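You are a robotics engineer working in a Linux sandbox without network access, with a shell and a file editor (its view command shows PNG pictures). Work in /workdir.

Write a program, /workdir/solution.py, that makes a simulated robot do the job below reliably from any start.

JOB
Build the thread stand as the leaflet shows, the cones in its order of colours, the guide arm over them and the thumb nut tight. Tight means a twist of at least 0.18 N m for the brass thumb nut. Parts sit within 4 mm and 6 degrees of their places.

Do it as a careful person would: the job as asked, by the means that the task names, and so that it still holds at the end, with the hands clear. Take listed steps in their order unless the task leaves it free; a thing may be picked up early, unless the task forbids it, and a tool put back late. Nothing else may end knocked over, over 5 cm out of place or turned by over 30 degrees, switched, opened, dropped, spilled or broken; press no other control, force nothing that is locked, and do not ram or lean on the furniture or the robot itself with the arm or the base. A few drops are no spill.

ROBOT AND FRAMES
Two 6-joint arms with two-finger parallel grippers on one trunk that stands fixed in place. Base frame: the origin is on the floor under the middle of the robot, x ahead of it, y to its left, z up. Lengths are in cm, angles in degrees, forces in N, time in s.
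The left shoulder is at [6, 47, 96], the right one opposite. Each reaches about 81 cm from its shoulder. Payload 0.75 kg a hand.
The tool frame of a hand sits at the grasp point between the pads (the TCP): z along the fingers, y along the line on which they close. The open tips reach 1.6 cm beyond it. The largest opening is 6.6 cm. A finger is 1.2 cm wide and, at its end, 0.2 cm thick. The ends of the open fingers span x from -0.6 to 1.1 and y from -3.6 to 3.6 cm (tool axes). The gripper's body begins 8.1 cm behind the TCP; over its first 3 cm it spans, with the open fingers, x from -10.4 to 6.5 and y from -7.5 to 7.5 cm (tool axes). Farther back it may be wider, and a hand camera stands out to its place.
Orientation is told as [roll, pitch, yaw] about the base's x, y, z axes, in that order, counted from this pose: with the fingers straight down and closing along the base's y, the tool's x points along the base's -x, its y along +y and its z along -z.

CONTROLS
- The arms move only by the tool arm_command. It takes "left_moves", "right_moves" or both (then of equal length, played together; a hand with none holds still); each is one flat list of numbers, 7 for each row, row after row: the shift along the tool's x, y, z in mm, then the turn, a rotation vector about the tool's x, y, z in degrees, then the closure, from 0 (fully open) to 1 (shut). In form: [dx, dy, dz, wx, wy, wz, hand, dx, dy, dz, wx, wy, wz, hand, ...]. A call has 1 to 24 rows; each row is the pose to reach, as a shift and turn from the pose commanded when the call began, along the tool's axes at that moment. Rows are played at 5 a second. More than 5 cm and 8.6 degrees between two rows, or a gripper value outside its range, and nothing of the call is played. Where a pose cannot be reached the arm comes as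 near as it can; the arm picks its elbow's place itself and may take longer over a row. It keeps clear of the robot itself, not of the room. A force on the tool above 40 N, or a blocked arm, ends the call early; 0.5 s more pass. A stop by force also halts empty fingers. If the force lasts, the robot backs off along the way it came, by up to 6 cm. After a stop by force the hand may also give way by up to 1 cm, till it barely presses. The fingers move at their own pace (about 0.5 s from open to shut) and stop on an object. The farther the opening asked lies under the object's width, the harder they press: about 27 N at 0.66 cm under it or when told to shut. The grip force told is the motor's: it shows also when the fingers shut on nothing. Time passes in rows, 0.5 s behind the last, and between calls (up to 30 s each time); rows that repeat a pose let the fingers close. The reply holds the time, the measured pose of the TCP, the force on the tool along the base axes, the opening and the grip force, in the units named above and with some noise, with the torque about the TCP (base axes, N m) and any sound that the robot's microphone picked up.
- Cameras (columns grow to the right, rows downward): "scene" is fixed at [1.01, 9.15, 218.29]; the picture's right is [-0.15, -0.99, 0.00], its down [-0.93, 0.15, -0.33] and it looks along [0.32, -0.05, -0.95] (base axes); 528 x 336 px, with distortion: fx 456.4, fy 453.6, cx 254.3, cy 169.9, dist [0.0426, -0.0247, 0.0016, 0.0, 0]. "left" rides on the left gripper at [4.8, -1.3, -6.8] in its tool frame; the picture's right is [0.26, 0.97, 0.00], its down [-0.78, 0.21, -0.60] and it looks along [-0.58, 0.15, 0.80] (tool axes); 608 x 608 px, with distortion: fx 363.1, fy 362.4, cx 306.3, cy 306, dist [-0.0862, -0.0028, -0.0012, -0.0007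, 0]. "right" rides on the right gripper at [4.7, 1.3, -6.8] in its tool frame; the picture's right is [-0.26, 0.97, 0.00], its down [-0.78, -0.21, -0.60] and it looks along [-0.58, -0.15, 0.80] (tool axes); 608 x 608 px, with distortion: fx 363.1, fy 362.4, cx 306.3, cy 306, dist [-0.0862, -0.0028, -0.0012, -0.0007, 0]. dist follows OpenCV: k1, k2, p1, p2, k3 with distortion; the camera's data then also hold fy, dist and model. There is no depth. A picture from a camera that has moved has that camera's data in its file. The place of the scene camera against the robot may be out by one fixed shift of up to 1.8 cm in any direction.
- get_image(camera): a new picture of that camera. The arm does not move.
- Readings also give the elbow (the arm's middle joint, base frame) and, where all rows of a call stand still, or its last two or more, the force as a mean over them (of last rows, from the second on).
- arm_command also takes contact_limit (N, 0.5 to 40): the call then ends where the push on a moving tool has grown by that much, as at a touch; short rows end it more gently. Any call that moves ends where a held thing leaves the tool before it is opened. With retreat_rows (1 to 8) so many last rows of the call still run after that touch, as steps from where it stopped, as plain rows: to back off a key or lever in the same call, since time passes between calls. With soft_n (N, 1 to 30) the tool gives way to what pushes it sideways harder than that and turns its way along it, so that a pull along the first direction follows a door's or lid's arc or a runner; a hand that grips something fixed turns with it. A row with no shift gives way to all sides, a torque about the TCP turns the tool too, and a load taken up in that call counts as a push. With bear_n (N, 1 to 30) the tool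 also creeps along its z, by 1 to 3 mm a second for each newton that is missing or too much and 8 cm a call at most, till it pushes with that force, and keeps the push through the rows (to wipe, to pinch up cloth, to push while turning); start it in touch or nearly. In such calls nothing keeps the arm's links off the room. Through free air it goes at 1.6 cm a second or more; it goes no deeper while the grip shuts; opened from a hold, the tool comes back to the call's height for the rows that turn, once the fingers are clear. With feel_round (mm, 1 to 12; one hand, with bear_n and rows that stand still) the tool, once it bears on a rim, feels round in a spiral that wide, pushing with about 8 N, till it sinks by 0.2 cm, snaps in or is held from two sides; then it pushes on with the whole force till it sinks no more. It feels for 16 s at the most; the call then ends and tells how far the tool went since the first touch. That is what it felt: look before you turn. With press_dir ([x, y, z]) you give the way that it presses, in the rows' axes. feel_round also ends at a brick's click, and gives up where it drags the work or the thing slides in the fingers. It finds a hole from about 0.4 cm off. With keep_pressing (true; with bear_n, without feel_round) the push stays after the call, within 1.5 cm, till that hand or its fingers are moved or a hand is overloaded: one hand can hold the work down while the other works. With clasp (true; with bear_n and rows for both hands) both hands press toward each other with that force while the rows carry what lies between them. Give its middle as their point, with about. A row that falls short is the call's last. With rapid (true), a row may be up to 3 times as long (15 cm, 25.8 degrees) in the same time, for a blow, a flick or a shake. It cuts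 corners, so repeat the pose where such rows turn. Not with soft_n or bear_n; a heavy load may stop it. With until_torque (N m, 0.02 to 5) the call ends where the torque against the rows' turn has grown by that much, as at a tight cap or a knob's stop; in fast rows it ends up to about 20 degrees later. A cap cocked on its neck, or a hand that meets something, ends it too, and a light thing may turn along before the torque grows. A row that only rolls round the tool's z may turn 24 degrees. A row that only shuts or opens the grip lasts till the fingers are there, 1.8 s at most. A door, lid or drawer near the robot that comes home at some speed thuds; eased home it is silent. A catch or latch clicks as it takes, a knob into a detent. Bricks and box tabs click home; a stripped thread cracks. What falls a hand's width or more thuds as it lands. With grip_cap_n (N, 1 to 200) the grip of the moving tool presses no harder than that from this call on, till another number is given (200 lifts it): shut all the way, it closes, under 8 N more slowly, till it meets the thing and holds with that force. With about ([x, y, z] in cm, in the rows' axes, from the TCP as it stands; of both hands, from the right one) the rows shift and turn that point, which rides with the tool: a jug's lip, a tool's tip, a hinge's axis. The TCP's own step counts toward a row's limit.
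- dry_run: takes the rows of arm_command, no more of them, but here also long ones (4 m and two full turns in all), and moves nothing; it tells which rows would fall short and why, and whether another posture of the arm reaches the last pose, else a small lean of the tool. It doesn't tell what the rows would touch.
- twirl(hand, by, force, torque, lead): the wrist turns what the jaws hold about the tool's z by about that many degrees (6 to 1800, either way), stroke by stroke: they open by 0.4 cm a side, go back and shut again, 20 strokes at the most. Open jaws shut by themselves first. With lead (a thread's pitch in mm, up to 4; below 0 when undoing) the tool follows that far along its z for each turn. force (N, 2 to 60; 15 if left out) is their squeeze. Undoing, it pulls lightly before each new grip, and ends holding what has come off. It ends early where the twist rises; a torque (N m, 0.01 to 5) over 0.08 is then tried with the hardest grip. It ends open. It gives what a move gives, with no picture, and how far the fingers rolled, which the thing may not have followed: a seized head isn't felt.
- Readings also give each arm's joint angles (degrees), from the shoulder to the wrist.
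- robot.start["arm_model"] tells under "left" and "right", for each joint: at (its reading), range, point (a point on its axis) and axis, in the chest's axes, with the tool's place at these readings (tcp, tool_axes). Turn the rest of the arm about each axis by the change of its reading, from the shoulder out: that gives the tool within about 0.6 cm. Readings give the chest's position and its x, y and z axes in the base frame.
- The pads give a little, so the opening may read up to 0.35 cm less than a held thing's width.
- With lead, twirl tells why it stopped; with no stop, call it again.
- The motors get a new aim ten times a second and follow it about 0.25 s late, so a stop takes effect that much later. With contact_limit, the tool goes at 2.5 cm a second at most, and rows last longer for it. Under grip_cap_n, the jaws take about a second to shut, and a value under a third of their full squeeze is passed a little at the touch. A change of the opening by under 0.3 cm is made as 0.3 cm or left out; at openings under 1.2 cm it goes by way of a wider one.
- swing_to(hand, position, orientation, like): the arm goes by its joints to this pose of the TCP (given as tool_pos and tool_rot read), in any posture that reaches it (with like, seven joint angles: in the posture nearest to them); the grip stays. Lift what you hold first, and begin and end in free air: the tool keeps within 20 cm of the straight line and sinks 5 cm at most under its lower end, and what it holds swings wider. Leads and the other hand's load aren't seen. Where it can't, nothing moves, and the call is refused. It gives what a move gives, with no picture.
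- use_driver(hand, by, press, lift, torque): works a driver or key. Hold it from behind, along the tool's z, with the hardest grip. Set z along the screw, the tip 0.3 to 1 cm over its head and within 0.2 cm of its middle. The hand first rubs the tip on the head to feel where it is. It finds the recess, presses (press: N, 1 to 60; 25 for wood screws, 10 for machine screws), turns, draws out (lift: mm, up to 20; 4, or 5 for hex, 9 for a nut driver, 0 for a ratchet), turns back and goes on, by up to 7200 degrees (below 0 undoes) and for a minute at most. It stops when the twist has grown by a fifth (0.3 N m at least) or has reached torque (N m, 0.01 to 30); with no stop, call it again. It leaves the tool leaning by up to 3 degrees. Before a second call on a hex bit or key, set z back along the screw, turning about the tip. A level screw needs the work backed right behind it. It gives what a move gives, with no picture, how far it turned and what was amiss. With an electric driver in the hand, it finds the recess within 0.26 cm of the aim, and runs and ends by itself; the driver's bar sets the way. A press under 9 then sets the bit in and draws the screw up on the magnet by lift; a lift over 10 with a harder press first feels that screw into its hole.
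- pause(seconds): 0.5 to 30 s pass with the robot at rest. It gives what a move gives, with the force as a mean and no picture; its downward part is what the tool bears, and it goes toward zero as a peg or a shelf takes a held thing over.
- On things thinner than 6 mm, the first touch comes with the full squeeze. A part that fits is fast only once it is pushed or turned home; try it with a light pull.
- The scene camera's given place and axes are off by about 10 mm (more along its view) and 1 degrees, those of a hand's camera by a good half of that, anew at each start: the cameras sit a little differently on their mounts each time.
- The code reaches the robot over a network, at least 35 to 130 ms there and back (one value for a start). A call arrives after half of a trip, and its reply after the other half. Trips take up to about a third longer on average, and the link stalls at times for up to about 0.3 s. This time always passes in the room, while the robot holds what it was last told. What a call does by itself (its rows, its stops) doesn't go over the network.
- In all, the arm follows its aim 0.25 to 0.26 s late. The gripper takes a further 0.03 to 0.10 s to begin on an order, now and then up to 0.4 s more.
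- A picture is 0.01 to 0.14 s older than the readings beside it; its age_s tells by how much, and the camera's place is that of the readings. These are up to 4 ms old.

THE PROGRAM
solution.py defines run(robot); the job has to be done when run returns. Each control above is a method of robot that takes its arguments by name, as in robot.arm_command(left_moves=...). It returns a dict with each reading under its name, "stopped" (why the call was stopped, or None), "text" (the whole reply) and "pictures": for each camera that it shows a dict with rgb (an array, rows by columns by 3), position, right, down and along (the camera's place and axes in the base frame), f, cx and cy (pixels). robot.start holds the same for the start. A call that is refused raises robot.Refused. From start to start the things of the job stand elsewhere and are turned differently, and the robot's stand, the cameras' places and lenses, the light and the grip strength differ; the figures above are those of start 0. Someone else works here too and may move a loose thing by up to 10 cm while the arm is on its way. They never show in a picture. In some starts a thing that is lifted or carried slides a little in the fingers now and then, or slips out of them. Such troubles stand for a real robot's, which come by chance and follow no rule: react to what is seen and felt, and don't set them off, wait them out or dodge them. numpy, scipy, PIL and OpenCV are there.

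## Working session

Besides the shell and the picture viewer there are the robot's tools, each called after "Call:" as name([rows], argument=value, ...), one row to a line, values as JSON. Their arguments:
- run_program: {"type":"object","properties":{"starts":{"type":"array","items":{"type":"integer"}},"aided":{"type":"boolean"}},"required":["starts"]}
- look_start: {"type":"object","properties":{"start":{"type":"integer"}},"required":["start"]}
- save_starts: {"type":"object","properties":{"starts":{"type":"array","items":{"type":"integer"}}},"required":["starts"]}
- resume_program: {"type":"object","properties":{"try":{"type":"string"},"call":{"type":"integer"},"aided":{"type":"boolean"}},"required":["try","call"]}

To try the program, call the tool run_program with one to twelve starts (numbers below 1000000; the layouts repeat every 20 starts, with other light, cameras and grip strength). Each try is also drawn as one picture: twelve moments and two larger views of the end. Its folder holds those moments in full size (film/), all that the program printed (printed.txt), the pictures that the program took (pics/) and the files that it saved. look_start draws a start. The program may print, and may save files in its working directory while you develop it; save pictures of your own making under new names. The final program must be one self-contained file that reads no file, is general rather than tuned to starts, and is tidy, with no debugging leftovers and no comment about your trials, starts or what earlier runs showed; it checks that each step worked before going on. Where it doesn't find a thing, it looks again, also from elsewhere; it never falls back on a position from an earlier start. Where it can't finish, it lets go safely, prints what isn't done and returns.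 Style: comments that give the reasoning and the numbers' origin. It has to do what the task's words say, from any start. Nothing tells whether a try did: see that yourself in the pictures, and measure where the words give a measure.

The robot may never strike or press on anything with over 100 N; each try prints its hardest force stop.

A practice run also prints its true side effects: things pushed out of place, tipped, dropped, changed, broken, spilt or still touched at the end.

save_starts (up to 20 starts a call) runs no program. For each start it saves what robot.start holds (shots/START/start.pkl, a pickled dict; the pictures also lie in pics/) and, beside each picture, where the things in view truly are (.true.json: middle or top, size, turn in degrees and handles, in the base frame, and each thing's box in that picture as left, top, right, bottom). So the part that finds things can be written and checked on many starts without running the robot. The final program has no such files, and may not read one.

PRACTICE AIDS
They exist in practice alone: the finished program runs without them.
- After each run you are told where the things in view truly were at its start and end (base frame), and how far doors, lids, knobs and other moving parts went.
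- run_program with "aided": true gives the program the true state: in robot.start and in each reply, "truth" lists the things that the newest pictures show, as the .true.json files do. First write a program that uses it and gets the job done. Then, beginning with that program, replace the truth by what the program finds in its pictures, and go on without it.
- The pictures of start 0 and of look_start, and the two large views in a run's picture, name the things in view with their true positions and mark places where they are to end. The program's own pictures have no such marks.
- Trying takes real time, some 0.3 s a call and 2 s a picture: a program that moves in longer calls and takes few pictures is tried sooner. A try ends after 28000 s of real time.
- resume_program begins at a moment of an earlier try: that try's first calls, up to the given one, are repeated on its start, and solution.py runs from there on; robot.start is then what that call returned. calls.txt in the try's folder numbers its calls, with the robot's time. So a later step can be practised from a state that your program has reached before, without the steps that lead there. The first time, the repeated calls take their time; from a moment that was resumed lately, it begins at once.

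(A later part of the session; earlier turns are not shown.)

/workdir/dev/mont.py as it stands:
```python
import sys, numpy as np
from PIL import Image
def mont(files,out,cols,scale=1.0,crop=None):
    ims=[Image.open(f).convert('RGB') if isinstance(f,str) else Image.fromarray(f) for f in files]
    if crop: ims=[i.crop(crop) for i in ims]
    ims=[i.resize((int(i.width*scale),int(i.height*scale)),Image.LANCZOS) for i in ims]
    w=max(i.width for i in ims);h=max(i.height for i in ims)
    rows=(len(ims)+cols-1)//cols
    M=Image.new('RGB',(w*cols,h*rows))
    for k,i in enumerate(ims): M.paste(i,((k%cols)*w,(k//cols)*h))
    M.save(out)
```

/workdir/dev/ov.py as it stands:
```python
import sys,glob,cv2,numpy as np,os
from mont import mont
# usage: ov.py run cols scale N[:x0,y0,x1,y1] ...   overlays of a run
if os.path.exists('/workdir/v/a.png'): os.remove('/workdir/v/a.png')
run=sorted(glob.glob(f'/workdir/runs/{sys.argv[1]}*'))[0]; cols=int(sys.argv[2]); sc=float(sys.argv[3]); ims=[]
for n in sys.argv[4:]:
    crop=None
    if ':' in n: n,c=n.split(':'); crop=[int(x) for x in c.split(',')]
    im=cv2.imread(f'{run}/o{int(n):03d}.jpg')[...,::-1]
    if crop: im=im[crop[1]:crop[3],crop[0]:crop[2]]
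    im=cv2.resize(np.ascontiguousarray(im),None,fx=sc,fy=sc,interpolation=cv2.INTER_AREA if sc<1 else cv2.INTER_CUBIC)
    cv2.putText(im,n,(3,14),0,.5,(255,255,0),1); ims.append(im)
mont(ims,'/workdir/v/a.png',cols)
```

Call:
run_program(starts=[41,44,48], aided=true)

```text
start 41: the program ran to its end; ended at 1130 s after 1077 calls; force stops 1, the hardest at 46 N; side effects: none; picture: runs/016_start41/film.png
truly, at the start (base frame, cm): spindle middle [50.0, -25.0, 79.3], turned -90.0 degrees; cone dish middle [30.1, 15.9, 74.8], turned -172.0 degrees; tapered sleeve middle [27.2, 24.7, 75.6], turned -106.0 degrees; overlock cone middle [41.7, 26.7, 79.0], turned -18.0 degrees; spindle middle [50.0, -29.5, 79.3], turned -90.0 degrees; cone dish middle [39.1, 14.1, 74.8], turned -161.0 degrees; tapered sleeve middle [29.7, 4.7, 75.6], turned -28.0 degrees; overlock cone middle [62.7, 27.4, 79.0], turned 112.0 degrees; spindle middle [50.0, -34.0, 79.3], turned -90.0 degrees; cone dish middle [37.5, -0.3, 74.8], turned -108.0 degrees; tapered sleeve middle [46.8, 13.4, 75.6], turned -64.0 degrees; overlock cone middle [33.7, 24.3, 79.0], turned -96.0 degrees; square mast middle [50.0, -39.5, 85.6], turned -90.0 degrees; thread guide arm middle [40.5, -32.5, 74.9], turned -102.0 degrees; brass thumb nut middle [33.4, -10.1, 74.7], turned 110.0 degrees; thread stand leaflet middle [64.5, -7.1, 87.3], turned -89.0 degrees
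truly, at the end (base frame, cm): cone dish middle [44.5, -5.1, 78.0], turned 148.0 degrees; overlock cone middle [44.5, 4.5, 82.5], turned -37.0 degrees; cone dish middle [44.5, 4.4, 78.0], turned -163.0 degrees; overlock cone middle [44.5, -5.2, 82.5], turned 88.0 degrees; cone dish middle [44.6, -14.5, 78.0], turned -74.0 degrees; overlock cone middle [44.6, -14.4, 82.5], turned -138.0 degrees; square mast middle [51.3, -51.5, 76.4], turned -176.0 degrees; thread guide arm middle [40.5, -32.5, 74.9], turned -102.0 degrees; brass thumb nut middle [33.4, -10.1, 74.7], turned 110.0 degrees
#100 the spindle doesn't go home; trying again
#429 the left arm was stopped: stopped (left hand): the force on the tool passed its limit at 46 N (the readings are from after the stop); the commanded pose is now the measured one
#433 the cone isn't where it was
#435 the cone isn't where it was
#608 the mast won't go onto its seat; trying again
#715 the mast won't go onto its seat
#803 the mast won't go onto its seat
#942 the mast won't go onto its seat
#1018 the mast doesn't go home
#1060 the mast isn't where it was
#1063 the mast isn't where it was
#1066 the mast isn't where it was
#1068 the mast isn't where it was
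#1070 the mast isn't where it was
#1070 giving up: too many tries have failed
#1077 not done: mast: 0 of 1 in place; guide arm: 0 of 1 in place; thumb nut: 0 of 1 in place; the thumb nut isn't tight

start 44: the program ran to its end; ended at 164 s after 126 calls; force stops 0; side effects: stand spindle is still touched; picture: runs/016_start44/film.png
truly, at the start (base frame, cm): spindle middle [50.0, -20.0, 79.3], turned -90.0 degrees; cone dish middle [32.0, 10.9, 74.8], turned -96.0 degrees; tapered sleeve middle [33.2, -11.3, 75.6], turned -33.0 degrees; overlock cone middle [44.3, 31.0, 79.0], turned -143.0 degrees; spindle middle [50.0, -24.5, 79.3], turned -90.0 degrees; cone dish middle [40.3, 16.5, 74.8], turned 1.0 degrees; tapered sleeve middle [30.0, -0.2, 75.6], turned 149.0 degrees; overlock cone middle [52.6, 31.7, 79.0], turned -88.0 degrees; spindle middle [50.0, -29.0, 79.3], turned -90.0 degrees; cone dish middle [48.5, 18.7, 74.8], turned -11.0 degrees; tapered sleeve middle [27.1, -17.0, 75.6], turned -10.0 degrees; overlock cone middle [30.3, 20.4, 79.0], turned -62.0 degrees; square mast middle [50.0, -34.5, 85.6], turned -90.0 degrees; thread guide arm middle [38.1, -28.3, 74.9], turned -97.0 degrees; brass thumb nut middle [31.4, -5.4, 74.7], turned -179.0 degrees; thread stand leaflet middle [64.7, 4.0, 87.3], turned -90.0 degrees
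truly, at the end (base frame, cm): spindle middle [45.0, 0.8, 82.0], turned -69.0 degrees; cone dish middle [32.0, 10.9, 74.8], turned -96.0 degrees; tapered sleeve middle [33.2, -11.3, 75.6], turned -33.0 degrees; overlock cone middle [44.3, 31.0, 79.0], turned -143.0 degrees; spindle middle [50.0, -24.5, 79.3], turned -90.0 degrees; cone dish middle [40.3, 16.5, 74.8], turned 1.0 degrees; tapered sleeve middle [30.0, -0.2, 75.6], turned 149.0 degrees; overlock cone middle [52.6, 31.7, 79.0], turned -88.0 degrees; spindle middle [44.5, 9.5, 79.8], turned -21.0 degrees; cone dish middle [48.5, 18.7, 74.8], turned -11.0 degrees; tapered sleeve middle [27.1, -17.0, 75.6], turned -10.0 degrees; overlock cone middle [30.3, 20.4, 79.0], turned -62.0 degrees; square mast middle [50.0, -34.5, 85.6], turned -90.0 degrees; thread guide arm middle [38.1, -28.3, 74.9], turned -97.0 degrees; brass thumb nut middle [31.4, -5.4, 74.7], turned -179.0 degrees; thread stand leaflet middle [64.7, 4.0, 87.3], turned -90.0 degrees
truly, parts that move: light switch rocker turns from -7 (shut) to 7 (open) degrees: 7 at the start, 7 to 7 on the way, 7 at the end
#125 the spindle doesn't go home; trying again
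#125 CRASH Refused('row 1 steps farther than a row can; nothing moved') _answer:53 < call:67 < call:2151 < call:1497 < play:1119 < follow:1156 < line:1165 < back_off:1916 < carry:1869 < advance:1977 < act:2028 < persist:2016 < install:2030 < build:2098 < run:2130 < main:2215 < run:2222

start 48: the program ran to its end; ended at 829 s after 665 calls; force stops 0; side effects: stand mast is still touched; picture: runs/016_start48/film.png
truly, at the start (base frame, cm): spindle middle [50.0, -20.0, 79.3], turned -90.0 degrees; cone dish middle [31.7, 20.3, 74.8], turned 81.0 degrees; tapered sleeve middle [33.1, 8.8, 75.6], turned 61.0 degrees; overlock cone middle [43.2, 29.7, 79.0], turned -90.0 degrees; spindle middle [50.0, -24.5, 79.3], turned -90.0 degrees; cone dish middle [42.0, 20.9, 74.8], turned -9.0 degrees; tapered sleeve middle [33.8, -19.1, 75.6], turned 34.0 degrees; overlock cone middle [62.0, 30.2, 79.0], turned -85.0 degrees; spindle middle [50.0, -29.0, 79.3], turned -90.0 degrees; cone dish middle [50.1, 20.6, 74.8], turned -87.0 degrees; tapered sleeve middle [28.5, -5.3, 75.6], turned -94.0 degrees; overlock cone middle [34.8, 33.9, 79.0], turned -137.0 degrees; square mast middle [50.0, -34.5, 85.6], turned -90.0 degrees; thread guide arm middle [34.6, -32.8, 74.9], turned 145.0 degrees; brass thumb nut middle [34.2, -5.9, 74.7], turned -89.0 degrees; thread stand leaflet middle [64.7, 4.0, 87.3], turned -90.0 degrees
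truly, at the end (base frame, cm): cone dish middle [44.5, 0.0, 78.0], turned 75.0 degrees; overlock cone middle [44.6, 9.7, 82.5], turned -109.0 degrees; cone dish middle [44.5, -9.5, 78.0], turned -76.0 degrees; overlock cone middle [44.6, 0.2, 82.5], turned -111.0 degrees; cone dish middle [44.5, 9.6, 78.0], turned -102.0 degrees; overlock cone middle [44.7, -9.3, 82.5], turned 167.0 degrees; square mast middle [50.3, 0.6, 89.9], turned 7.0 degrees; thread guide arm middle [34.6, -32.8, 74.9], turned 145.0 degrees; brass thumb nut middle [34.2, -5.9, 74.7], turned -89.0 degrees; thread stand leaflet middle [64.7, 4.0, 87.3], turned -90.0 degrees
truly, parts that move: light switch rocker turns from -7 (shut) to 7 (open) degrees: 7 at the start, 7 to 7 on the way, 7 at the end
#254 no clear way for the left arm
#660 the mast doesn't go home; trying again
#660 CRASH Refused('row 1 steps farther than a row can; nothing moved') _answer:53 < call:67 < call:2151 < call:1497 < play:1119 < follow:1156 < line:1165 < back_off:1916 < carry:1869 < advance:1977 < act:2028 < persist:2016 < install:2030 < build:2098 < run:2130 < main:2215 < run:2222
```

```bash
cd /workdir; tail -n 60 runs/016_start44/dbg.txt | cut -c1-220
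```

```text
   held [ 0.51 -0.01  1.14] pitch 14.3 roll 3.3 sd [0.83 0.4  0.78]
   offset [-0.11 -0.58  3.62] lean 4.2 yaw -0.0 entry 3.20 height 1.00
   #88 line r z13.1 miss [-0.07  0.02 -0.01] [0.16 0.22 0.21] t130 F[12.3, 14.8, -0.7] M[-0.26, 0.12, 0.03] w0.67 g32
   #89 line r z13.1 miss [-0.07  0.03 -0.03] [0.16 0.22 0.22] t131 F[11.4, 13.5, -1.7] M[-0.23, 0.13, -0.01] w0.67 g32
   #90 line r z13.1 miss [-0.07  0.04 -0.05] [0.15 0.23 0.22] t132 F[10.7, 12.4, -0.9] M[-0.23, 0.12, -0.01] w0.67 g32
    o44 r -spin14 0.38/0.00/24/1.6
    o45 l +spin14 0.69/0.00/12/0.4
    o46 r +spin14 0.40/0.00/27/2.0
    o47 l +spin14 0.64/0.00/4/1.4
   held [0.58 0.01 1.38] pitch 7.3 roll -0.1 sd [0.06 0.04 0.07]
   offset [0.32 1.15 3.57] lean 7.7 yaw -0.0 entry 3.20 height 1.00
   #95 line r z13.3 miss [-0.06  0.15  0.18] [0.13 0.07 0.06] t136 F[-12.2, -14.5, -2.3] M[0.21, -0.13, -0.02] w0.67 g32
   #96 line r z13.3 miss [-0.01 -0.02  0.16] [ 0.14 -0.07  0.06] t138 F[-8.8, -10.1, -1.3] M[0.11, -0.15, -0.01] w0.67 g32
    o48 r -spin14 0.37/0.00/3/0.6
    o49 l +spin14 0.62/0.00/2/0.4
    o50 r +spin14 0.45/0.00/14/1.0
    o51 l +spin14 0.61/0.00/3/0.8
   held [0.5  0.01 1.54] pitch 9.4 roll 0.0 sd [0.05 0.04 0.11]
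   offset [-0.14 -0.04  3.36] lean 2.3 yaw 0.0 entry 3.20 height 1.00
   #101 line r z13.5 miss [-0.01  0.04  0.04] [-0.08  0.08 -0.12] t142 F[12.9, 15.9, -0.8] M[-0.25, 0.11, -0.01] w0.67 g32
    o52 r -spin14 0.38/0.00/3/1.3
    o53 l +spin14 0.59/0.00/2/0.9
    o54 r +spin14 0.43/0.00/14/1.1
    o55 l +spin14 0.53/0.00/3/1.6
   held [ 0.46 -0.    1.72] pitch 11.4 roll -0.3 sd [0.05 0.04 0.11]
   offset [-0.14 -0.1   3.47] lean 1.8 yaw 0.0 entry 3.20 height 1.00
   #106 line r z12.3 miss [-0.04  0.06 -0.06] [ 0.17 -0.   -0.19] t146 F[8.7, 10.4, -1.2] M[-0.15, 0.23, 0.05] w0.67 g32
    o56 r -spin14 0.34/0.00/5/0.9
    o57 l +spin14 0.65/0.00/3/1.6
    o58 r -spin14 0.37/0.00/14/0.8
    o59 l +spin14 0.66/0.00/6/0.4
    o60 r -spin14 0.30/0.00/32/3.0
    o61 l +spin14 0.67/0.00/15/0.1
   held [0.62 0.02 1.67] pitch 9.0 roll 0.7 sd [0.66 0.32 0.77]
   offset [0.26 0.15 2.51] lean 2.6 yaw -0.0 entry 3.20 height 1.00
   #113 line r z10.7 miss [-0.5  -0.52 -1.58] [-1.32  1.13 -0.19] t153 F[-6.0, -7.0, 10.2] M[-0.03, -0.08, -0.03] w0.67 g32
    o62 r -spin14 0.38/0.00/19/0.6
    o63 l +spin14 0.66/0.00/12/1.3
    o64 r -spin14 0.36/0.00/23/1.0
    o65 l +spin14 0.67/0.00/13/0.3
    o66 r -spin14 0.38/0.00/37/2.4
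    o67 l +spin14 0.68/0.00/19/0.2
   held [ 0.63 -0.01  1.6 ] pitch 13.6 roll 1.7 sd [0.84 0.42 1.06]
   offset [ 0.17 -0.    2.49] lean 3.0 yaw 0.0 entry 3.20 height 1.00
   #120 line r z10.2 miss [-0.69 -0.68 -2.12] [-1.82  1.62  0.16] t159 F[8.9, 10.4, 8.0] M[-0.32, 0.17, 0.01] w0.67 g32
    o68 r +spin14 0.41/0.00/26/0.6
    o69 l +spin14 0.63/0.00/3/2.4
   held [0.69 0.01 1.72] pitch 13.9 roll 0.3 sd [0.09 0.04 0.13]
   offset [0.47 0.85 2.33] lean 2.5 yaw -0.0 entry 3.20 height 1.00
   #123 line r z9.7 miss [-0.96 -1.18 -2.56] [-2.58  2.2   0.14] t163 F[4.8, 6.2, 17.1] M[-0.18, 0.22, 0.03] w0.67 g32
    o70 r +spin14 0.43/0.00/5/0.8
    o71 l +spin14 0.56/0.00/2/3.3
   held [0.75 0.01 1.72] pitch 17.2 roll 0.1 sd [0.09 0.04 0.1 ]
   offset [0.57 0.9  2.26] lean 0.3 yaw 0.0 entry 3.20 height 1.00
TROUBLE in put 125 Trouble the spindle doesn't go home
PRINT #125 the spindle doesn't go home; trying again
REFUSED arm_command row 1 steps farther than a row can; nothing moved
CRASH Refused('row 1 steps farther than a row can; nothing moved') _answer:53 < call:67 < call:2151 < call:1497 < play:1119 < follow:1156 < line:1165 < back_off:1916 < carry:1869 < advance:1977 < act:2028 < persist:2016 
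PRINT #125 CRASH Refused('row 1 steps farther than a row can; nothing moved') _answer:53 < call:67 < call:2151 < call:1497 < play:1119 < follow:1156 < line:1165 < back_off:1916 < carry:1869 < advance:1977 < act:2028 < pe
END calls 125 pics 71 cpu 76
```

```bash
cd /workdir; grep -n "TAKE\|PUT" runs/016_start44/dbg.txt; awk '/TAKE/{n++} n==2' runs/016_start44/dbg.txt | head -n 40 | cut -c1-200; grep -o "o[0-9]* [lr] .*spin.*" runs/016_start44/dbg.txt | head -20
```

```text
39:TAKE #33 spin16 [ 49.63 -29.26   0.6 ] right tilt 28 heading -15 grip [0.  0.  8.2] cost 0.8 cpu 32
51:PUT #43 [44.11  9.22  0.99] heading 56 cost 0.4 watcher True
81:TAKE #63 spin14 [ 49.6  -20.34   0.6 ] right tilt 10 heading 31 grip [0.  0.  8.2] cost 0.1 cpu 45
93:PUT #72 [44.16 -0.31  1.01] heading 51 cost 0.1 watcher True
TAKE #63 spin14 [ 49.6  -20.34   0.6 ] right tilt 10 heading 31 grip [0.  0.  8.2] cost 0.1 cpu 45
   #64 swing r [31. 30. 81.  1. 59.  0.] miss [-0.03  0.   -0.26 -0.17 -0.14  0.24]
   #64 open r 2.3 t106 F[10.3, 6.6, -1.3] M[-0.12, 0.26, 0.0] w2.26 g0
    o28 r 
   #66 line r z12.4 miss [-0.09  0.07 -0.15] [-0.02  0.03 -0.01] t108 F[2.0, 1.9, 3.8] M[-0.12, 0.25, -0.04] w2.26 g0
    o29 r 
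   #68 line r z9.8 miss [ 0.   -0.07 -0.02] [-0.06  0.04  0.11] t110 F[2.2, 0.2, 2.7] M[-0.1, 0.24, -0.05] w2.26 g0
    o30 r 
   #70 open r 0.0 t112 F[-0.9, -1.5, 6.5] M[-0.19, -0.03, 0.02] w0.67 g32
   #71 line r z14.8 miss [ 0.02 -0.01  0.1 ] [-0.13  0.12  0.01] t114 F[-0.4, 0.0, -6.5] M[0.1, -0.23, 0.01] w0.67 g32
    o31 r +spin14 0.60/0.00/6/1.0
   held [0.34 0.02 0.94] pitch 9.5 roll 0.4 sd [0.05 0.04 0.08]
PUT #72 [44.16 -0.31  1.01] heading 51 cost 0.1 watcher True
   #73 swing r [50. 53. 40.  1. 78. -0.] miss [ 0.   -0.04  0.31  0.03 -0.18  0.11]
    o32 r -spin14 0.39/0.00/6/2.9
    o33 l +spin14 0.65/0.00/3/0.3
    o34 r -spin14 0.38/0.00/15/1.5
    o35 l +spin14 0.64/0.00/6/0.1
    o36 r -spin14 0.26/0.00/36/3.1
    o37 l +spin14 0.65/0.00/15/0.2
   held [0.39 0.02 0.97] pitch 10.7 roll 1.0 sd [0.64 0.3  0.16]
   #80 line r z12.9 miss [-0.14  0.12 -0.05] [ 0.08  0.04 -0.03] t123 F[13.6, 15.1, -0.7] M[-0.25, 0.11, 0.01] w0.67 g32
   #81 line r z12.9 miss [-0.05  0.02 -0.05] [ 0.02  0.09 -0.04] t124 F[11.8, 13.4, 0.1] M[-0.17, 0.12, 0.02] w0.67 g32
    o38 r -spin14 0.32/0.00/17/2.3
    o39 l +spin14 0.65/0.00/3/0.5
    o40 r -spin14 0.36/0.00/22/1.0
    o41 l +spin14 0.65/0.00/7/0.3
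    o42 r -spin14 0.33/0.00/39/3.0
    o43 l +spin14 0.66/0.00/16/0.4
   held [ 0.51 -0.01  1.14] pitch 14.3 roll 3.3 sd [0.83 0.4  0.78]
   offset [-0.11 -0.58  3.62] lean 4.2 yaw -0.0 entry 3.20 height 1.00
   #88 line r z13.1 miss [-0.07  0.02 -0.01] [0.16 0.22 0.21] t130 F[12.3, 14.8, -0.7] M[-0.26, 0.12, 0.03] w0.67 g32
   #89 line r z13.1 miss [-0.07  0.03 -0.03] [0.16 0.22 0.22] t131 F[11.4, 13.5, -1.7] M[-0.23, 0.13, -0.01] w0.67 g32
   #90 line r z13.1 miss [-0.07  0.04 -0.05] [0.15 0.23 0.22] t132 F[10.7, 12.4, -0.9] M[-0.23, 0.12, -0.01] w0.67 g32
    o44 r -spin14 0.38/0.00/24/1.6
    o45 l +spin14 0.69/0.00/12/0.4
    o46 r +spin14 0.40/0.00/27/2.0
    o47 l +spin14 0.64/0.00/4/1.4
   held [0.58 0.01 1.38] pitch 7.3 roll -0.1 sd [0.06 0.04 0.07]
   offset [0.32 1.15 3.57] lean 7.7 yaw -0.0 entry 3.20 height 1.00
o17 r +spin16 0.73/0.00/6/0.8
o18 r +spin16 0.62/0.00/6/0.4
o19 l +spin16 0.65/0.00/2/0.7
o20 r +spin16 0.60/0.00/3/0.2
o21 l +spin16 0.63/0.00/1/0.5
o22 r +spin16 0.58/0.00/5/0.4
o23 l +spin16 0.64/0.00/2/0.4
o24 r +spin16 0.60/0.00/5/0.2
o25 l +spin16 0.66/0.00/2/0.4
o31 r +spin14 0.60/0.00/6/1.0
o32 r -spin14 0.39/0.00/6/2.9
o33 l +spin14 0.65/0.00/3/0.3
o34 r -spin14 0.38/0.00/15/1.5
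o35 l +spin14 0.64/0.00/6/0.1
o36 r -spin14 0.26/0.00/36/3.1
o37 l +spin14 0.65/0.00/15/0.2
o38 r -spin14 0.32/0.00/17/2.3
o39 l +spin14 0.65/0.00/3/0.5
o40 r -spin14 0.36/0.00/22/1.0
o41 l +spin14 0.65/0.00/7/0.3
```

```bash
cd /workdir/dev; python ov.py 016_start44 3 0.75 36 38 39 44 45 47
```

```text
(no output)
```

View /workdir/v/a.png

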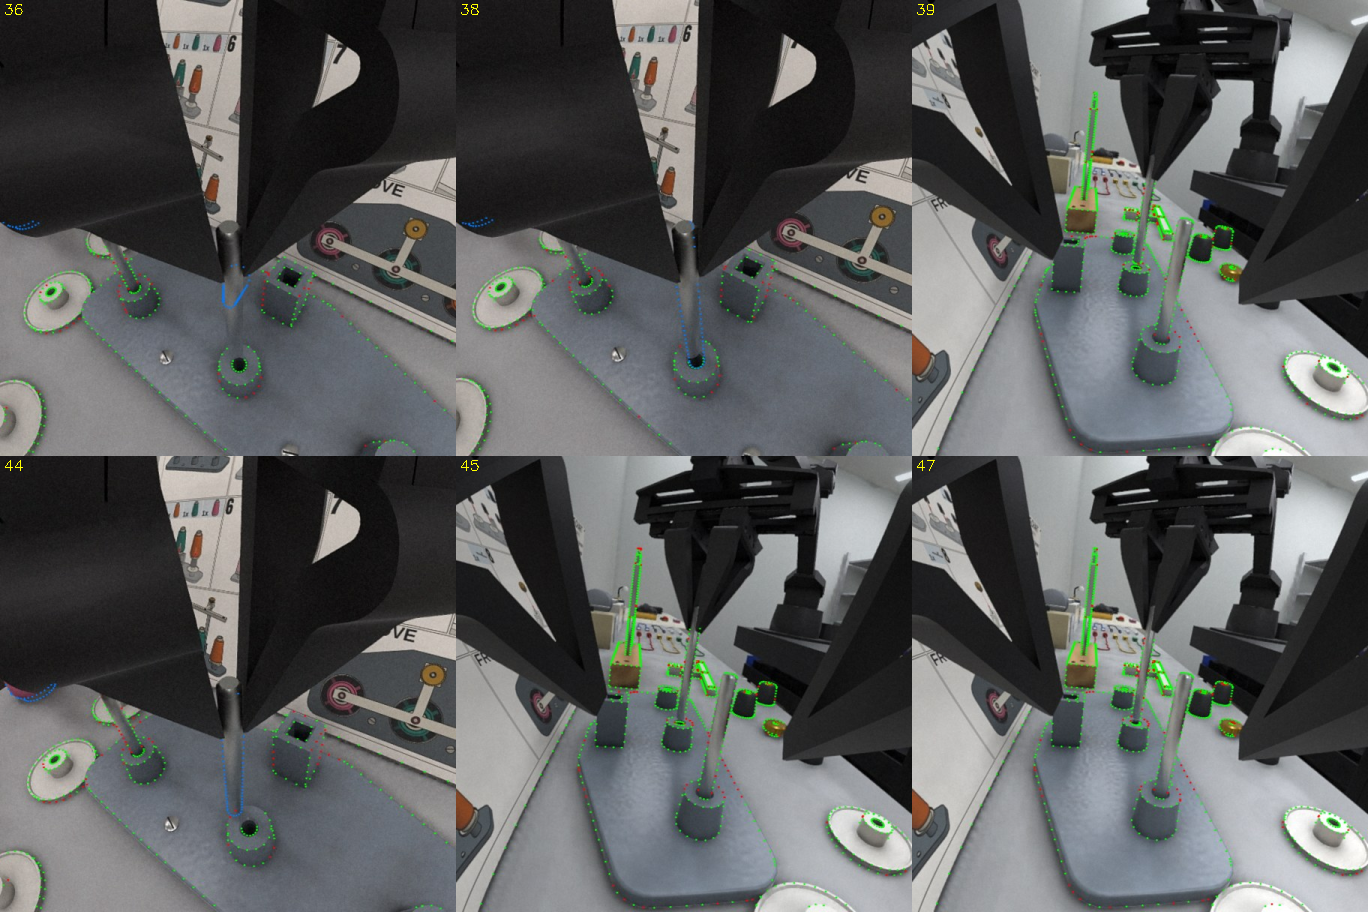

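```bash
cd /workdir; df -h /workdir | tail -1; ls runs/016_start41 | grep -v "^o"; grep "TAKE\|PUT\|TROUBLE\|RELAY\|MOVED\|LOSE\|STOPPED\|SOUND\|END" runs/016_start41/dbg.txt | cut -c1-150 | head -60; cat src/c_vision.py
```

```text
/dev/vda        252G  2.3G   79G   3% /
calls.txt
ck_cone.pkl
ck_dish.pkl
ck_mast.pkl
ck_sleeve.pkl
ck_spindle.pkl
dbg.txt
film
film.png
log.pkl
pics
printed.txt
solution.py
TAKE #33 spin16 [ 50.25 -33.93   0.59] right tilt 20 heading -21 grip [0.  0.  8.2] cost 0.7 cpu 31
PUT #43 [44.71  4.55  1.  ] heading 53 cost 0.2 watcher True
TAKE #65 spin14 [ 50.34 -24.91   0.6 ] right tilt 0 heading 26 grip [0.  0.  8.2] cost 0.0 cpu 45
PUT #74 [44.81 -4.92  1.01] heading 47 cost 0.0 watcher True
TROUBLE in put 100 Trouble the spindle doesn't go home
PUT #105 [44.79 -4.86  1.01] heading 47 cost 0.0 watcher True
TAKE #139 spin15 [ 50.48 -29.27   0.58] right tilt 0 heading 22 grip [0.  0.  8.2] cost 0.0 cpu 75
PUT #148 [ 44.84 -14.31   0.99] heading 40 cost 0.0 watcher True
TAKE #172 dish5 [30.25 15.91  0.  ] left tilt 20 heading -15 grip [0.   0.   1.35] cost 0.7 cpu 89
PUT #186 [44.77 -4.81  3.19] heading -53 cost 1.1 watcher True
TAKE #205 dish6 [37.72 -0.11  0.03] right tilt 0 heading 6 grip [0.   0.   1.35] cost 0.2 cpu 102
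PUT #215 [ 44.84 -14.3    3.2 ] heading 40 cost 0.7 watcher False
TAKE #236 dish4 [39.23 14.19  0.  ] left tilt 0 heading -45 grip [0.   0.   1.35] cost 0.0 cpu 111
PUT #245 [44.67  4.71  3.19] heading -48 cost 0.7 watcher True
TAKE #268 slee7 [46.94 13.58 -0.03] left tilt 20 heading -39 grip [0.  0.  2.1] cost 0.2 cpu 125
PUT #280 [44.79 -4.79  4.79] heading -53 cost 0.2 watcher True
TAKE #320 slee8 [29.94  4.78 -0.02] right tilt 0 heading 65 grip [0.  0.  2.1] cost 0.0 cpu 143
PUT #330 [ 44.92 -14.22   4.82] heading 40 cost 0.0 watcher True
TAKE #365 slee9 [27.26 24.68 -0.01] left tilt 0 heading -9 grip [0.  0.  2.1] cost 0.2 cpu 158
PUT #376 [44.72  4.63  4.82] heading -48 cost 0.0 watcher True
TAKE #398 cone2 [33.79 24.39  0.  ] left tilt 43 heading -14 grip [0.  0.  7.4] cost 1.3 cpu 173
PUT #409 [ 44.87 -14.25   3.46] heading -58 cost 1.1 watcher True
TAKE #428 cone11 [62.69 27.73 -0.01] left tilt 28 heading -19 grip [0.  0.  7.4] cost 0.4 cpu 186
STOPPED stopped (left hand): the force on the tool passed its limit at 46 N (the readings are from after the stop); the commanded pose is now the meas
TROUBLE in swing 429 Trouble the left arm was stopped: stopped (left hand): the force on the tool passed its limit at 46 N (the readings are from afte
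TAKE #430 cone11 [62.69 27.73 -0.01] left tilt 28 heading -19 grip [0.  0.  7.4] cost 0.4 cpu 189
MOVED cone11 [62.7  27.73 -0.01] [61.05 22.81 -0.  ]
TROUBLE in take 433 Trouble the cone isn't where it was
TAKE #433 cone11 [61.05 22.81 -0.  ] left tilt 28 heading -24 grip [0.  0.  7.4] cost 0.4 cpu 193
MOVED cone11 [61.12 22.91 -0.  ] [60.45 20.73  0.  ]
TROUBLE in take 435 Trouble the cone isn't where it was
TAKE #435 cone11 [60.45 20.73  0.  ] left tilt 28 heading -26 grip [0.  0.  7.4] cost 0.4 cpu 197
PUT #444 [44.76 -4.8   3.45] heading -53 cost 0.4 watcher True
TAKE #463 cone3 [41.73 26.84  0.01] left tilt 10 heading -29 grip [0.  0.  7.4] cost 0.1 cpu 210
PUT #472 [44.69  4.68  3.47] heading -48 cost 0.1 watcher True
TAKE #493 mast17 [ 50.53 -39.27   0.58] right tilt 28 heading -3 grip [ 0.   0.  17.6] cost 0.5 cpu 221
PUT #504 [50.78 -4.74  1.02] heading 0 cost 0.7 watcher True
TROUBLE in enter 608 Trouble the mast won't go onto its seat
PUT #611 [50.78 -4.74  1.02] heading 0 cost 0.7 watcher True
TROUBLE in enter 715 Trouble the mast won't go onto its seat
TROUBLE in travel 717 Trouble no clear way for the left arm
PUT #718 [ 50.52 -39.25   0.61] heading 0 cost 1.2 watcher False
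TROUBLE in enter 803 Trouble the mast won't go onto its seat
PUT #807 [ 50.52 -39.25   0.61] heading 270 cost 2.0 watcher True
TROUBLE in enter 942 Trouble the mast won't go onto its seat
PUT #945 [ 50.51 -39.25   0.61] heading 270 cost 2.3 watcher True
TROUBLE in put 1018 Trouble the mast doesn't go home
PUT #1024 [ 50.51 -39.25   0.6 ] heading 270 cost 2.4 watcher True
TAKE #1057 mast17 [ 50.62 -38.75   0.6 ] right tilt 28 heading 0 grip [ 0.   0.  17.6] cost 0.5 cpu 340
TROUBLE in take 1060 Trouble the mast isn't where it was
TAKE #1061 mast17 [ 50.64 -38.7    0.62] right tilt 28 heading 0 grip [ 0.   0.  17.6] cost 0.5 cpu 342
TROUBLE in take 1063 Trouble the mast isn't where it was
TAKE #1064 mast17 [ 50.64 -38.69   0.62] right tilt 28 heading 0 grip [ 0.   0.  17.6] cost 0.5 cpu 344
TROUBLE in take 1066 Trouble the mast isn't where it was
TAKE #1067 mast17 [ 50.64 -38.69   0.62] right tilt 28 heading 0 grip [ 0.   0.  17.6] cost 0.5 cpu 345
TROUBLE in take 1068 Trouble the mast isn't where it was
TAKE #1069 mast17 [ 50.64 -38.68   0.62] right tilt 28 heading 0 grip [ 0.   0.  17.6] cost 0.5 cpu 347
TROUBLE in take 1070 Trouble the mast isn't where it was
TROUBLE in install 1070 Trouble too many tries have failed
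END calls 1077 pics 477 cpu 349
# ---------------------------------------------------------------------------------------------
# Pictures: colour classes, edges, and the fit of a shape to them
# ---------------------------------------------------------------------------------------------

def above(value, limit, softness):
    return np.clip(0.5 + (value - limit) / (2 * softness), 0, 1)


def pick(image, px):
    return cv2.remap(image, px.astype(np.float32), None, cv2.INTER_LINEAR, borderMode=cv2.BORDER_CONSTANT)


class View:
    """One picture, and the maps that are drawn from it."""
    # Brightness, and red-green and yellow-blue weighted up: shadows change the first, things all three.
    CHANNELS = np.array([[0.33, 0.34, 0.33], [0.7, -0.7, 0.0], [0.45, 0.45, -0.9]], np.float32)

    def __init__(self, picture):
        self.rgb, self.lens = np.asarray(picture["rgb"], np.float32), Lens(picture)
        self.size = np.array(self.rgb.shape[1::-1])
        self.colour = cv2.GaussianBlur(self.rgb @ self.CHANNELS.T, (0, 0), 0.7)
        self.grain = 0.74 * float(np.median(np.abs(self.colour[2:, :, 0] - self.colour[:-2, :, 0])))
        self.free = np.ones(self.rgb.shape[:2], np.float32)  # 0 where the fingers are
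        self.bench_colour, self.maps = np.full(3, 160, np.float32), {}

    def inside(self, px, border=4):
        return ((px > border) & (px < self.size - 1 - border)).all(-1)

    def balanced(self):
        """Log colour against the bench's grey, which takes out exposure and colour cast."""
        if "balanced" not in self.maps:
            self.maps["balanced"] = np.log((cv2.GaussianBlur(self.rgb, (0, 0), 1.0) + 6) / (self.bench_colour + 6))
        return self.maps["balanced"]

    def paint(self, name):
        """How surely each pixel is of a colour class; the limits lie halfway between bench and part."""
        if name not in self.maps:
            tone = self.balanced()
            light, chroma = tone.max(2), tone.max(2) - tone.min(2)
            self.maps[name] = {
                "black": lambda: above(-light, 0.65, 0.15) * above(-chroma, -0.4, 0.1),
                "white": lambda: above(light, 0.12, 0.06) * above(-chroma, -0.25, 0.08),
                "slate": lambda: above(tone[..., 2] - tone[..., 0], 0.11, 0.04) * above(-chroma, -0.55, 0.1) * above(light, -1.0, 0.15),
                "vivid": lambda: above(chroma, 0.42, 0.12) * above(light, -1.1, 0.15),
            }[name]()
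        return self.maps[name]

    def field(self, paint, level):
        """For the coarse search, at 1 / 2 ** level of the size: the colour class's slope (1 across a clean
        border) and the direction of edges as a doubled angle (of length 1 on a clean edge)."""
        if (paint, level) not in self.maps:
            def shrunk(image, scale):
                return cv2.resize(image, None, fx=1 / scale, fy=1 / scale, interpolation=cv2.INTER_AREA)

            def slopes(image):
                return cv2.Sobel(image, -1, 1, 0) / 8, cv2.Sobel(image, -1, 0, 1) / 8

            fine = 2 ** max(level - 1, 0)
            gx, gy = slopes(shrunk(self.colour, fine))
            xx, xy, yy = (gx * gx).sum(2), (gx * gy).sum(2), (gy * gy).sum(2)
            floor = 2 * self.grain / fine + 0.025 * shrunk(self.colour[..., 0], fine) + 0.5
            lines = shrunk(np.dstack([xx - yy, 2 * xy]) / (xx + yy + floor ** 2)[..., None], 2 ** level / fine)
            borders = np.dstack(slopes(shrunk(self.paint(paint), 2 ** level))) if paint else np.zeros_like(lines)
            free = cv2.erode(shrunk(self.free, 2 ** level), np.ones((3, 3)))[..., None]
            self.maps[paint, level] = cv2.GaussianBlur(np.dstack([3.5 * borders, 1.3 * lines]) * free, (0, 0), 1.1)
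        return self.maps[paint, level]

    def steps_across(self, px, normal, reach):
        """Sub-pixel offsets of the colour steps along each normal, and their strengths (0 to 1)."""
        line = px[:, None] + normal[:, None] * np.arange(-reach - 2, reach + 3)[None, :, None]
        along = np.c_[-normal[:, 1], normal[:, 0]][:, None]
        strips = [cv2.remap(self.colour, (line + along * u).astype(np.float32), None, cv2.INTER_LINEAR,
                            borderMode=cv2.BORDER_REPLICATE) for u in (-1.5, 0, 1.5)]
        mean = sum(strips) / 3
        slope = np.linalg.norm(mean[:, 2:] - mean[:, :-2], axis=2) / 2
        # A step counts for less if it is lost in the grain or crosses the predicted edge.
        crossing = np.linalg.norm(strips[2] - strips[0], axis=2)[:, 1:-1] / 3
        floor = 1.5 * self.grain + 0.012 * mean[:, 1:-1, 0] + 0.3
        strength = slope ** 2 / (slope ** 2 + (2 * crossing) ** 2 + (2 * floor) ** 2)
        left, mid, right = slope[:, :-2], slope[:, 1:-1], slope[:, 2:]
        peak = (mid > left) & (mid >= right)
        shift = np.where(peak, 0.5 * (left - right) / np.minimum(left - 2 * mid + right, -1e-6), 0)
        # Of two steps close together the steeper one is more likely the thing's own edge.
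        rank = np.sqrt(mid / (cv2.dilate(mid, np.ones((1, 9), np.uint8)) + 1e-6))
        return np.arange(-reach, reach + 1) + shift, np.where(peak, strength[:, 1:-1] * rank, 0)


def hidden_by(screens, eye, points):
    """Which points the screens, each (shape, pose, margin), hide from the eye."""
    hidden = np.zeros(len(points), bool)
    for shape, place, margin in screens if len(points) else ():
        back = inv(place)
        hidden |= shape.hides(apply(back, eye), apply(back, points), margin)
    return hidden


class Edges:
    """The edge samples of one placed shape that a camera can see."""

    def __init__(self, view, camera, shape, place, screens):
        self.view, self.camera = view, camera
        to_camera, eye = inv(camera) @ place, apply(inv(place), camera[:3, 3])
        index, outline = shape.showing(eye)
        keep = ~shape.hides(eye, shape.points[index] + shape.sunk[index, None] * UP, -0.03)
        index, outline = index[keep], outline[keep]
        local = apply(to_camera, shape.points[index])
        keep = (local[:, 2] > 1) & view.inside(view.lens.project(local))
        keep[keep] = ~hidden_by(screens, camera[:3, 3], apply(place, shape.points[index[keep]] + shape.sunk[index[keep], None] * UP))
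        self.share = keep.sum() / max(len(keep), 1)
        self.index, outline = index[keep], outline[keep]
        self.points = shape.points[self.index]
        self.px = view.lens.project(local[keep])
        step = view.lens.project(apply(to_camera, self.points + shape.steps[self.index])) - self.px
        length = np.linalg.norm(step, axis=1) + 1e-9
        self.normal = np.c_[step[:, 1], -step[:, 0]] / length[:, None]
        self.weight = np.minimum(length / 8, 1.0)  # samples nearer than 8 pixels share their errors
        # Normals point outward: away from the face that is turned to the eye.
        left, right = shape.left[self.index], shape.right[self.index]
        rays = unit(eye - self.points + 1e-9)
        outward = left * np.abs((right * rays).sum(1))[:, None] + right * np.abs((left * rays).sum(1))[:, None]
        out = view.lens.project(apply(to_camera, self.points + 0.02 * unit(outward + 1e-9))) - self.px
        self.normal *= np.where((out * self.normal).sum(1) < 0, -1, 1)[:, None]
        # The rim is the part of the outline with no more of the shape itself behind it.
        beyond = eye + 3 * (self.points + 0.12 * unit(outward + 1e-9) - eye)
        self.rim = outline & ~shape.hides(eye, beyond, 0.0)

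    def motion(self, place):
        """Each sample's pixel, and how a twist of the shape moves it (samples x 2 x 6)."""
        world = apply(place, self.points)
        local = apply(inv(self.camera), world)
        px = self.view.lens.project(local)
        slope = np.stack([self.view.lens.project(local + 0.01 * axis) - px for axis in self.camera[:3, :3]], 2) / 0.01
        return px, np.concatenate([slope, np.cross((world - place[:3, 3])[:, None], slope)], 2)

    def search(self, paint, place, root, rng):
        """The twist, within the doubt `root` @ normal noise, that lays the samples best on the picture.

        A swarm of guesses is scored on ever sharper maps; the best of each round breed the next."""
        chosen = rng.choice(len(self.px), min(len(self.px), 160), False, self.weight / self.weight.sum())
        px, slope = (a[chosen] for a in self.motion(place))
        slope = (slope @ root).reshape(-1, 6)
        stiffness = slope.T @ slope / len(px)  # squared pixels for each unit of doubt
        nx, ny = self.normal[chosen].T
        pattern = np.c_[-nx * self.rim[chosen], -ny * self.rim[chosen], nx * nx - ny * ny, 2 * nx * ny].astype(np.float32)
        top = int(np.clip(round(math.log2(math.sqrt(np.trace(stiffness)) / 4 + 1e-9)), 0, 3))
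        swarm = 1.3 * rng.standard_normal((2500, 6))
        for level, width in [(top, 2.0)] + [(k, 1.2) for k in range(top, -1, -1)] + [(0, 0.6)]:
            spots = (px + (swarm @ slope.T).reshape(len(swarm), -1, 2) + 0.5) / 2 ** level - 0.5
            score = pick(self.view.field(paint, level), spots).reshape(len(swarm), -1) @ pattern.ravel() / len(px)
            best = swarm[np.argsort(0.008 * (swarm ** 2).sum(1) - score)[:30]]
            step = np.linalg.cholesky(np.linalg.inv(4 * np.eye(6) + stiffness / (width * 2 ** level) ** 2))
            swarm = np.vstack([best, np.repeat(best, 30, 0) + rng.standard_normal((900, 6)) @ step.T])
        return root @ swarm[0]

    def match(self, place, steps, width):
        """Information and pull on the shape's twist from the colour steps within `width` pixels."""
        px, slope = self.motion(place)
        miss = steps[0] - ((px - self.px) * self.normal).sum(1)[:, None]
        share = steps[1] * np.exp(-0.5 * (miss / width) ** 2)
        total = share.sum(1)
        self.support = total / (total + 0.25)
        # Blur may fatten or shift the whole outline by some 0.4 pixels, however many samples there are.
        rows = np.c_[(slope * self.normal[..., None]).sum(1), self.normal, self.rim]
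        weighted = rows.T * self.weight * self.support / max(0.8 * width, 1.0) ** 2
        H, pull = weighted @ rows, weighted @ ((share * miss).sum(1) / (total + 1e-9))
        gain = H[:6, 6:] @ np.linalg.inv(H[6:, 6:] + np.eye(3) / 0.4 ** 2)
        return H[:6, :6] - gain @ H[6:, :6], pull[:6] - gain @ pull[6:]


class Fit:
    """Where a picture shows a shape that is expected at `place`, with the covariance `doubt`."""
    LEAST = 5  # independent samples, 40 pixels of edge; with fewer the shape counts as out of view

    def __init__(self, view, camera, shape, paint, place, doubt, screens, rng):
        self.in_view, self.support, self.contrast, self.share = False, 0.0, 0.0, 0.0
        values, vectors = np.linalg.eigh(doubt)
        root = vectors * np.sqrt(np.maximum(values, 0))
        expected, edges = place, Edges(view, camera, shape, place, screens)
        if edges.weight.sum() < self.LEAST:
            return
        self.in_view, self.share = True, edges.share
        self.blur = math.sqrt(((edges.motion(place)[1] @ root) ** 2).sum() / len(edges.px))
        for scale in [1.0] * (self.blur > 2) + [5 / self.blur] * (self.blur > 15):
            place = nudged(place, edges.search(paint, place, root * scale, rng))
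            edges = Edges(view, camera, shape, place, screens)
            if edges.weight.sum() < self.LEAST:
                return
        steps = view.steps_across(edges.px, edges.normal, 8)
        for width in (2.5, 2.5, 1.8, 1.8, 1.2, 1.2, 1.2):
            H, pull = edges.match(place, steps, width)
            so_far = twist_between(expected, place)
            doubts = np.linalg.solve(np.eye(6) + root.T @ H @ root, root.T @ (pull + H @ so_far))
            place = nudged(expected, root @ doubts)
        self.information, self.pull = edges.match(place, steps, 1.2)
        self.place, self.edges, self.surprise, self.share = place, edges, np.linalg.norm(doubts), edges.share
        self.support = np.average(edges.support, weights=edges.weight)
        if paint and edges.rim.any():
            px, normal = edges.motion(place)[0][edges.rim], edges.normal[edges.rim]
            inner, outer = (pick(view.paint(paint), (px + s * normal)[None])[0] for s in (-3, 3))
            self.contrast = np.average(inner - outer, weights=edges.weight[edges.rim])
```

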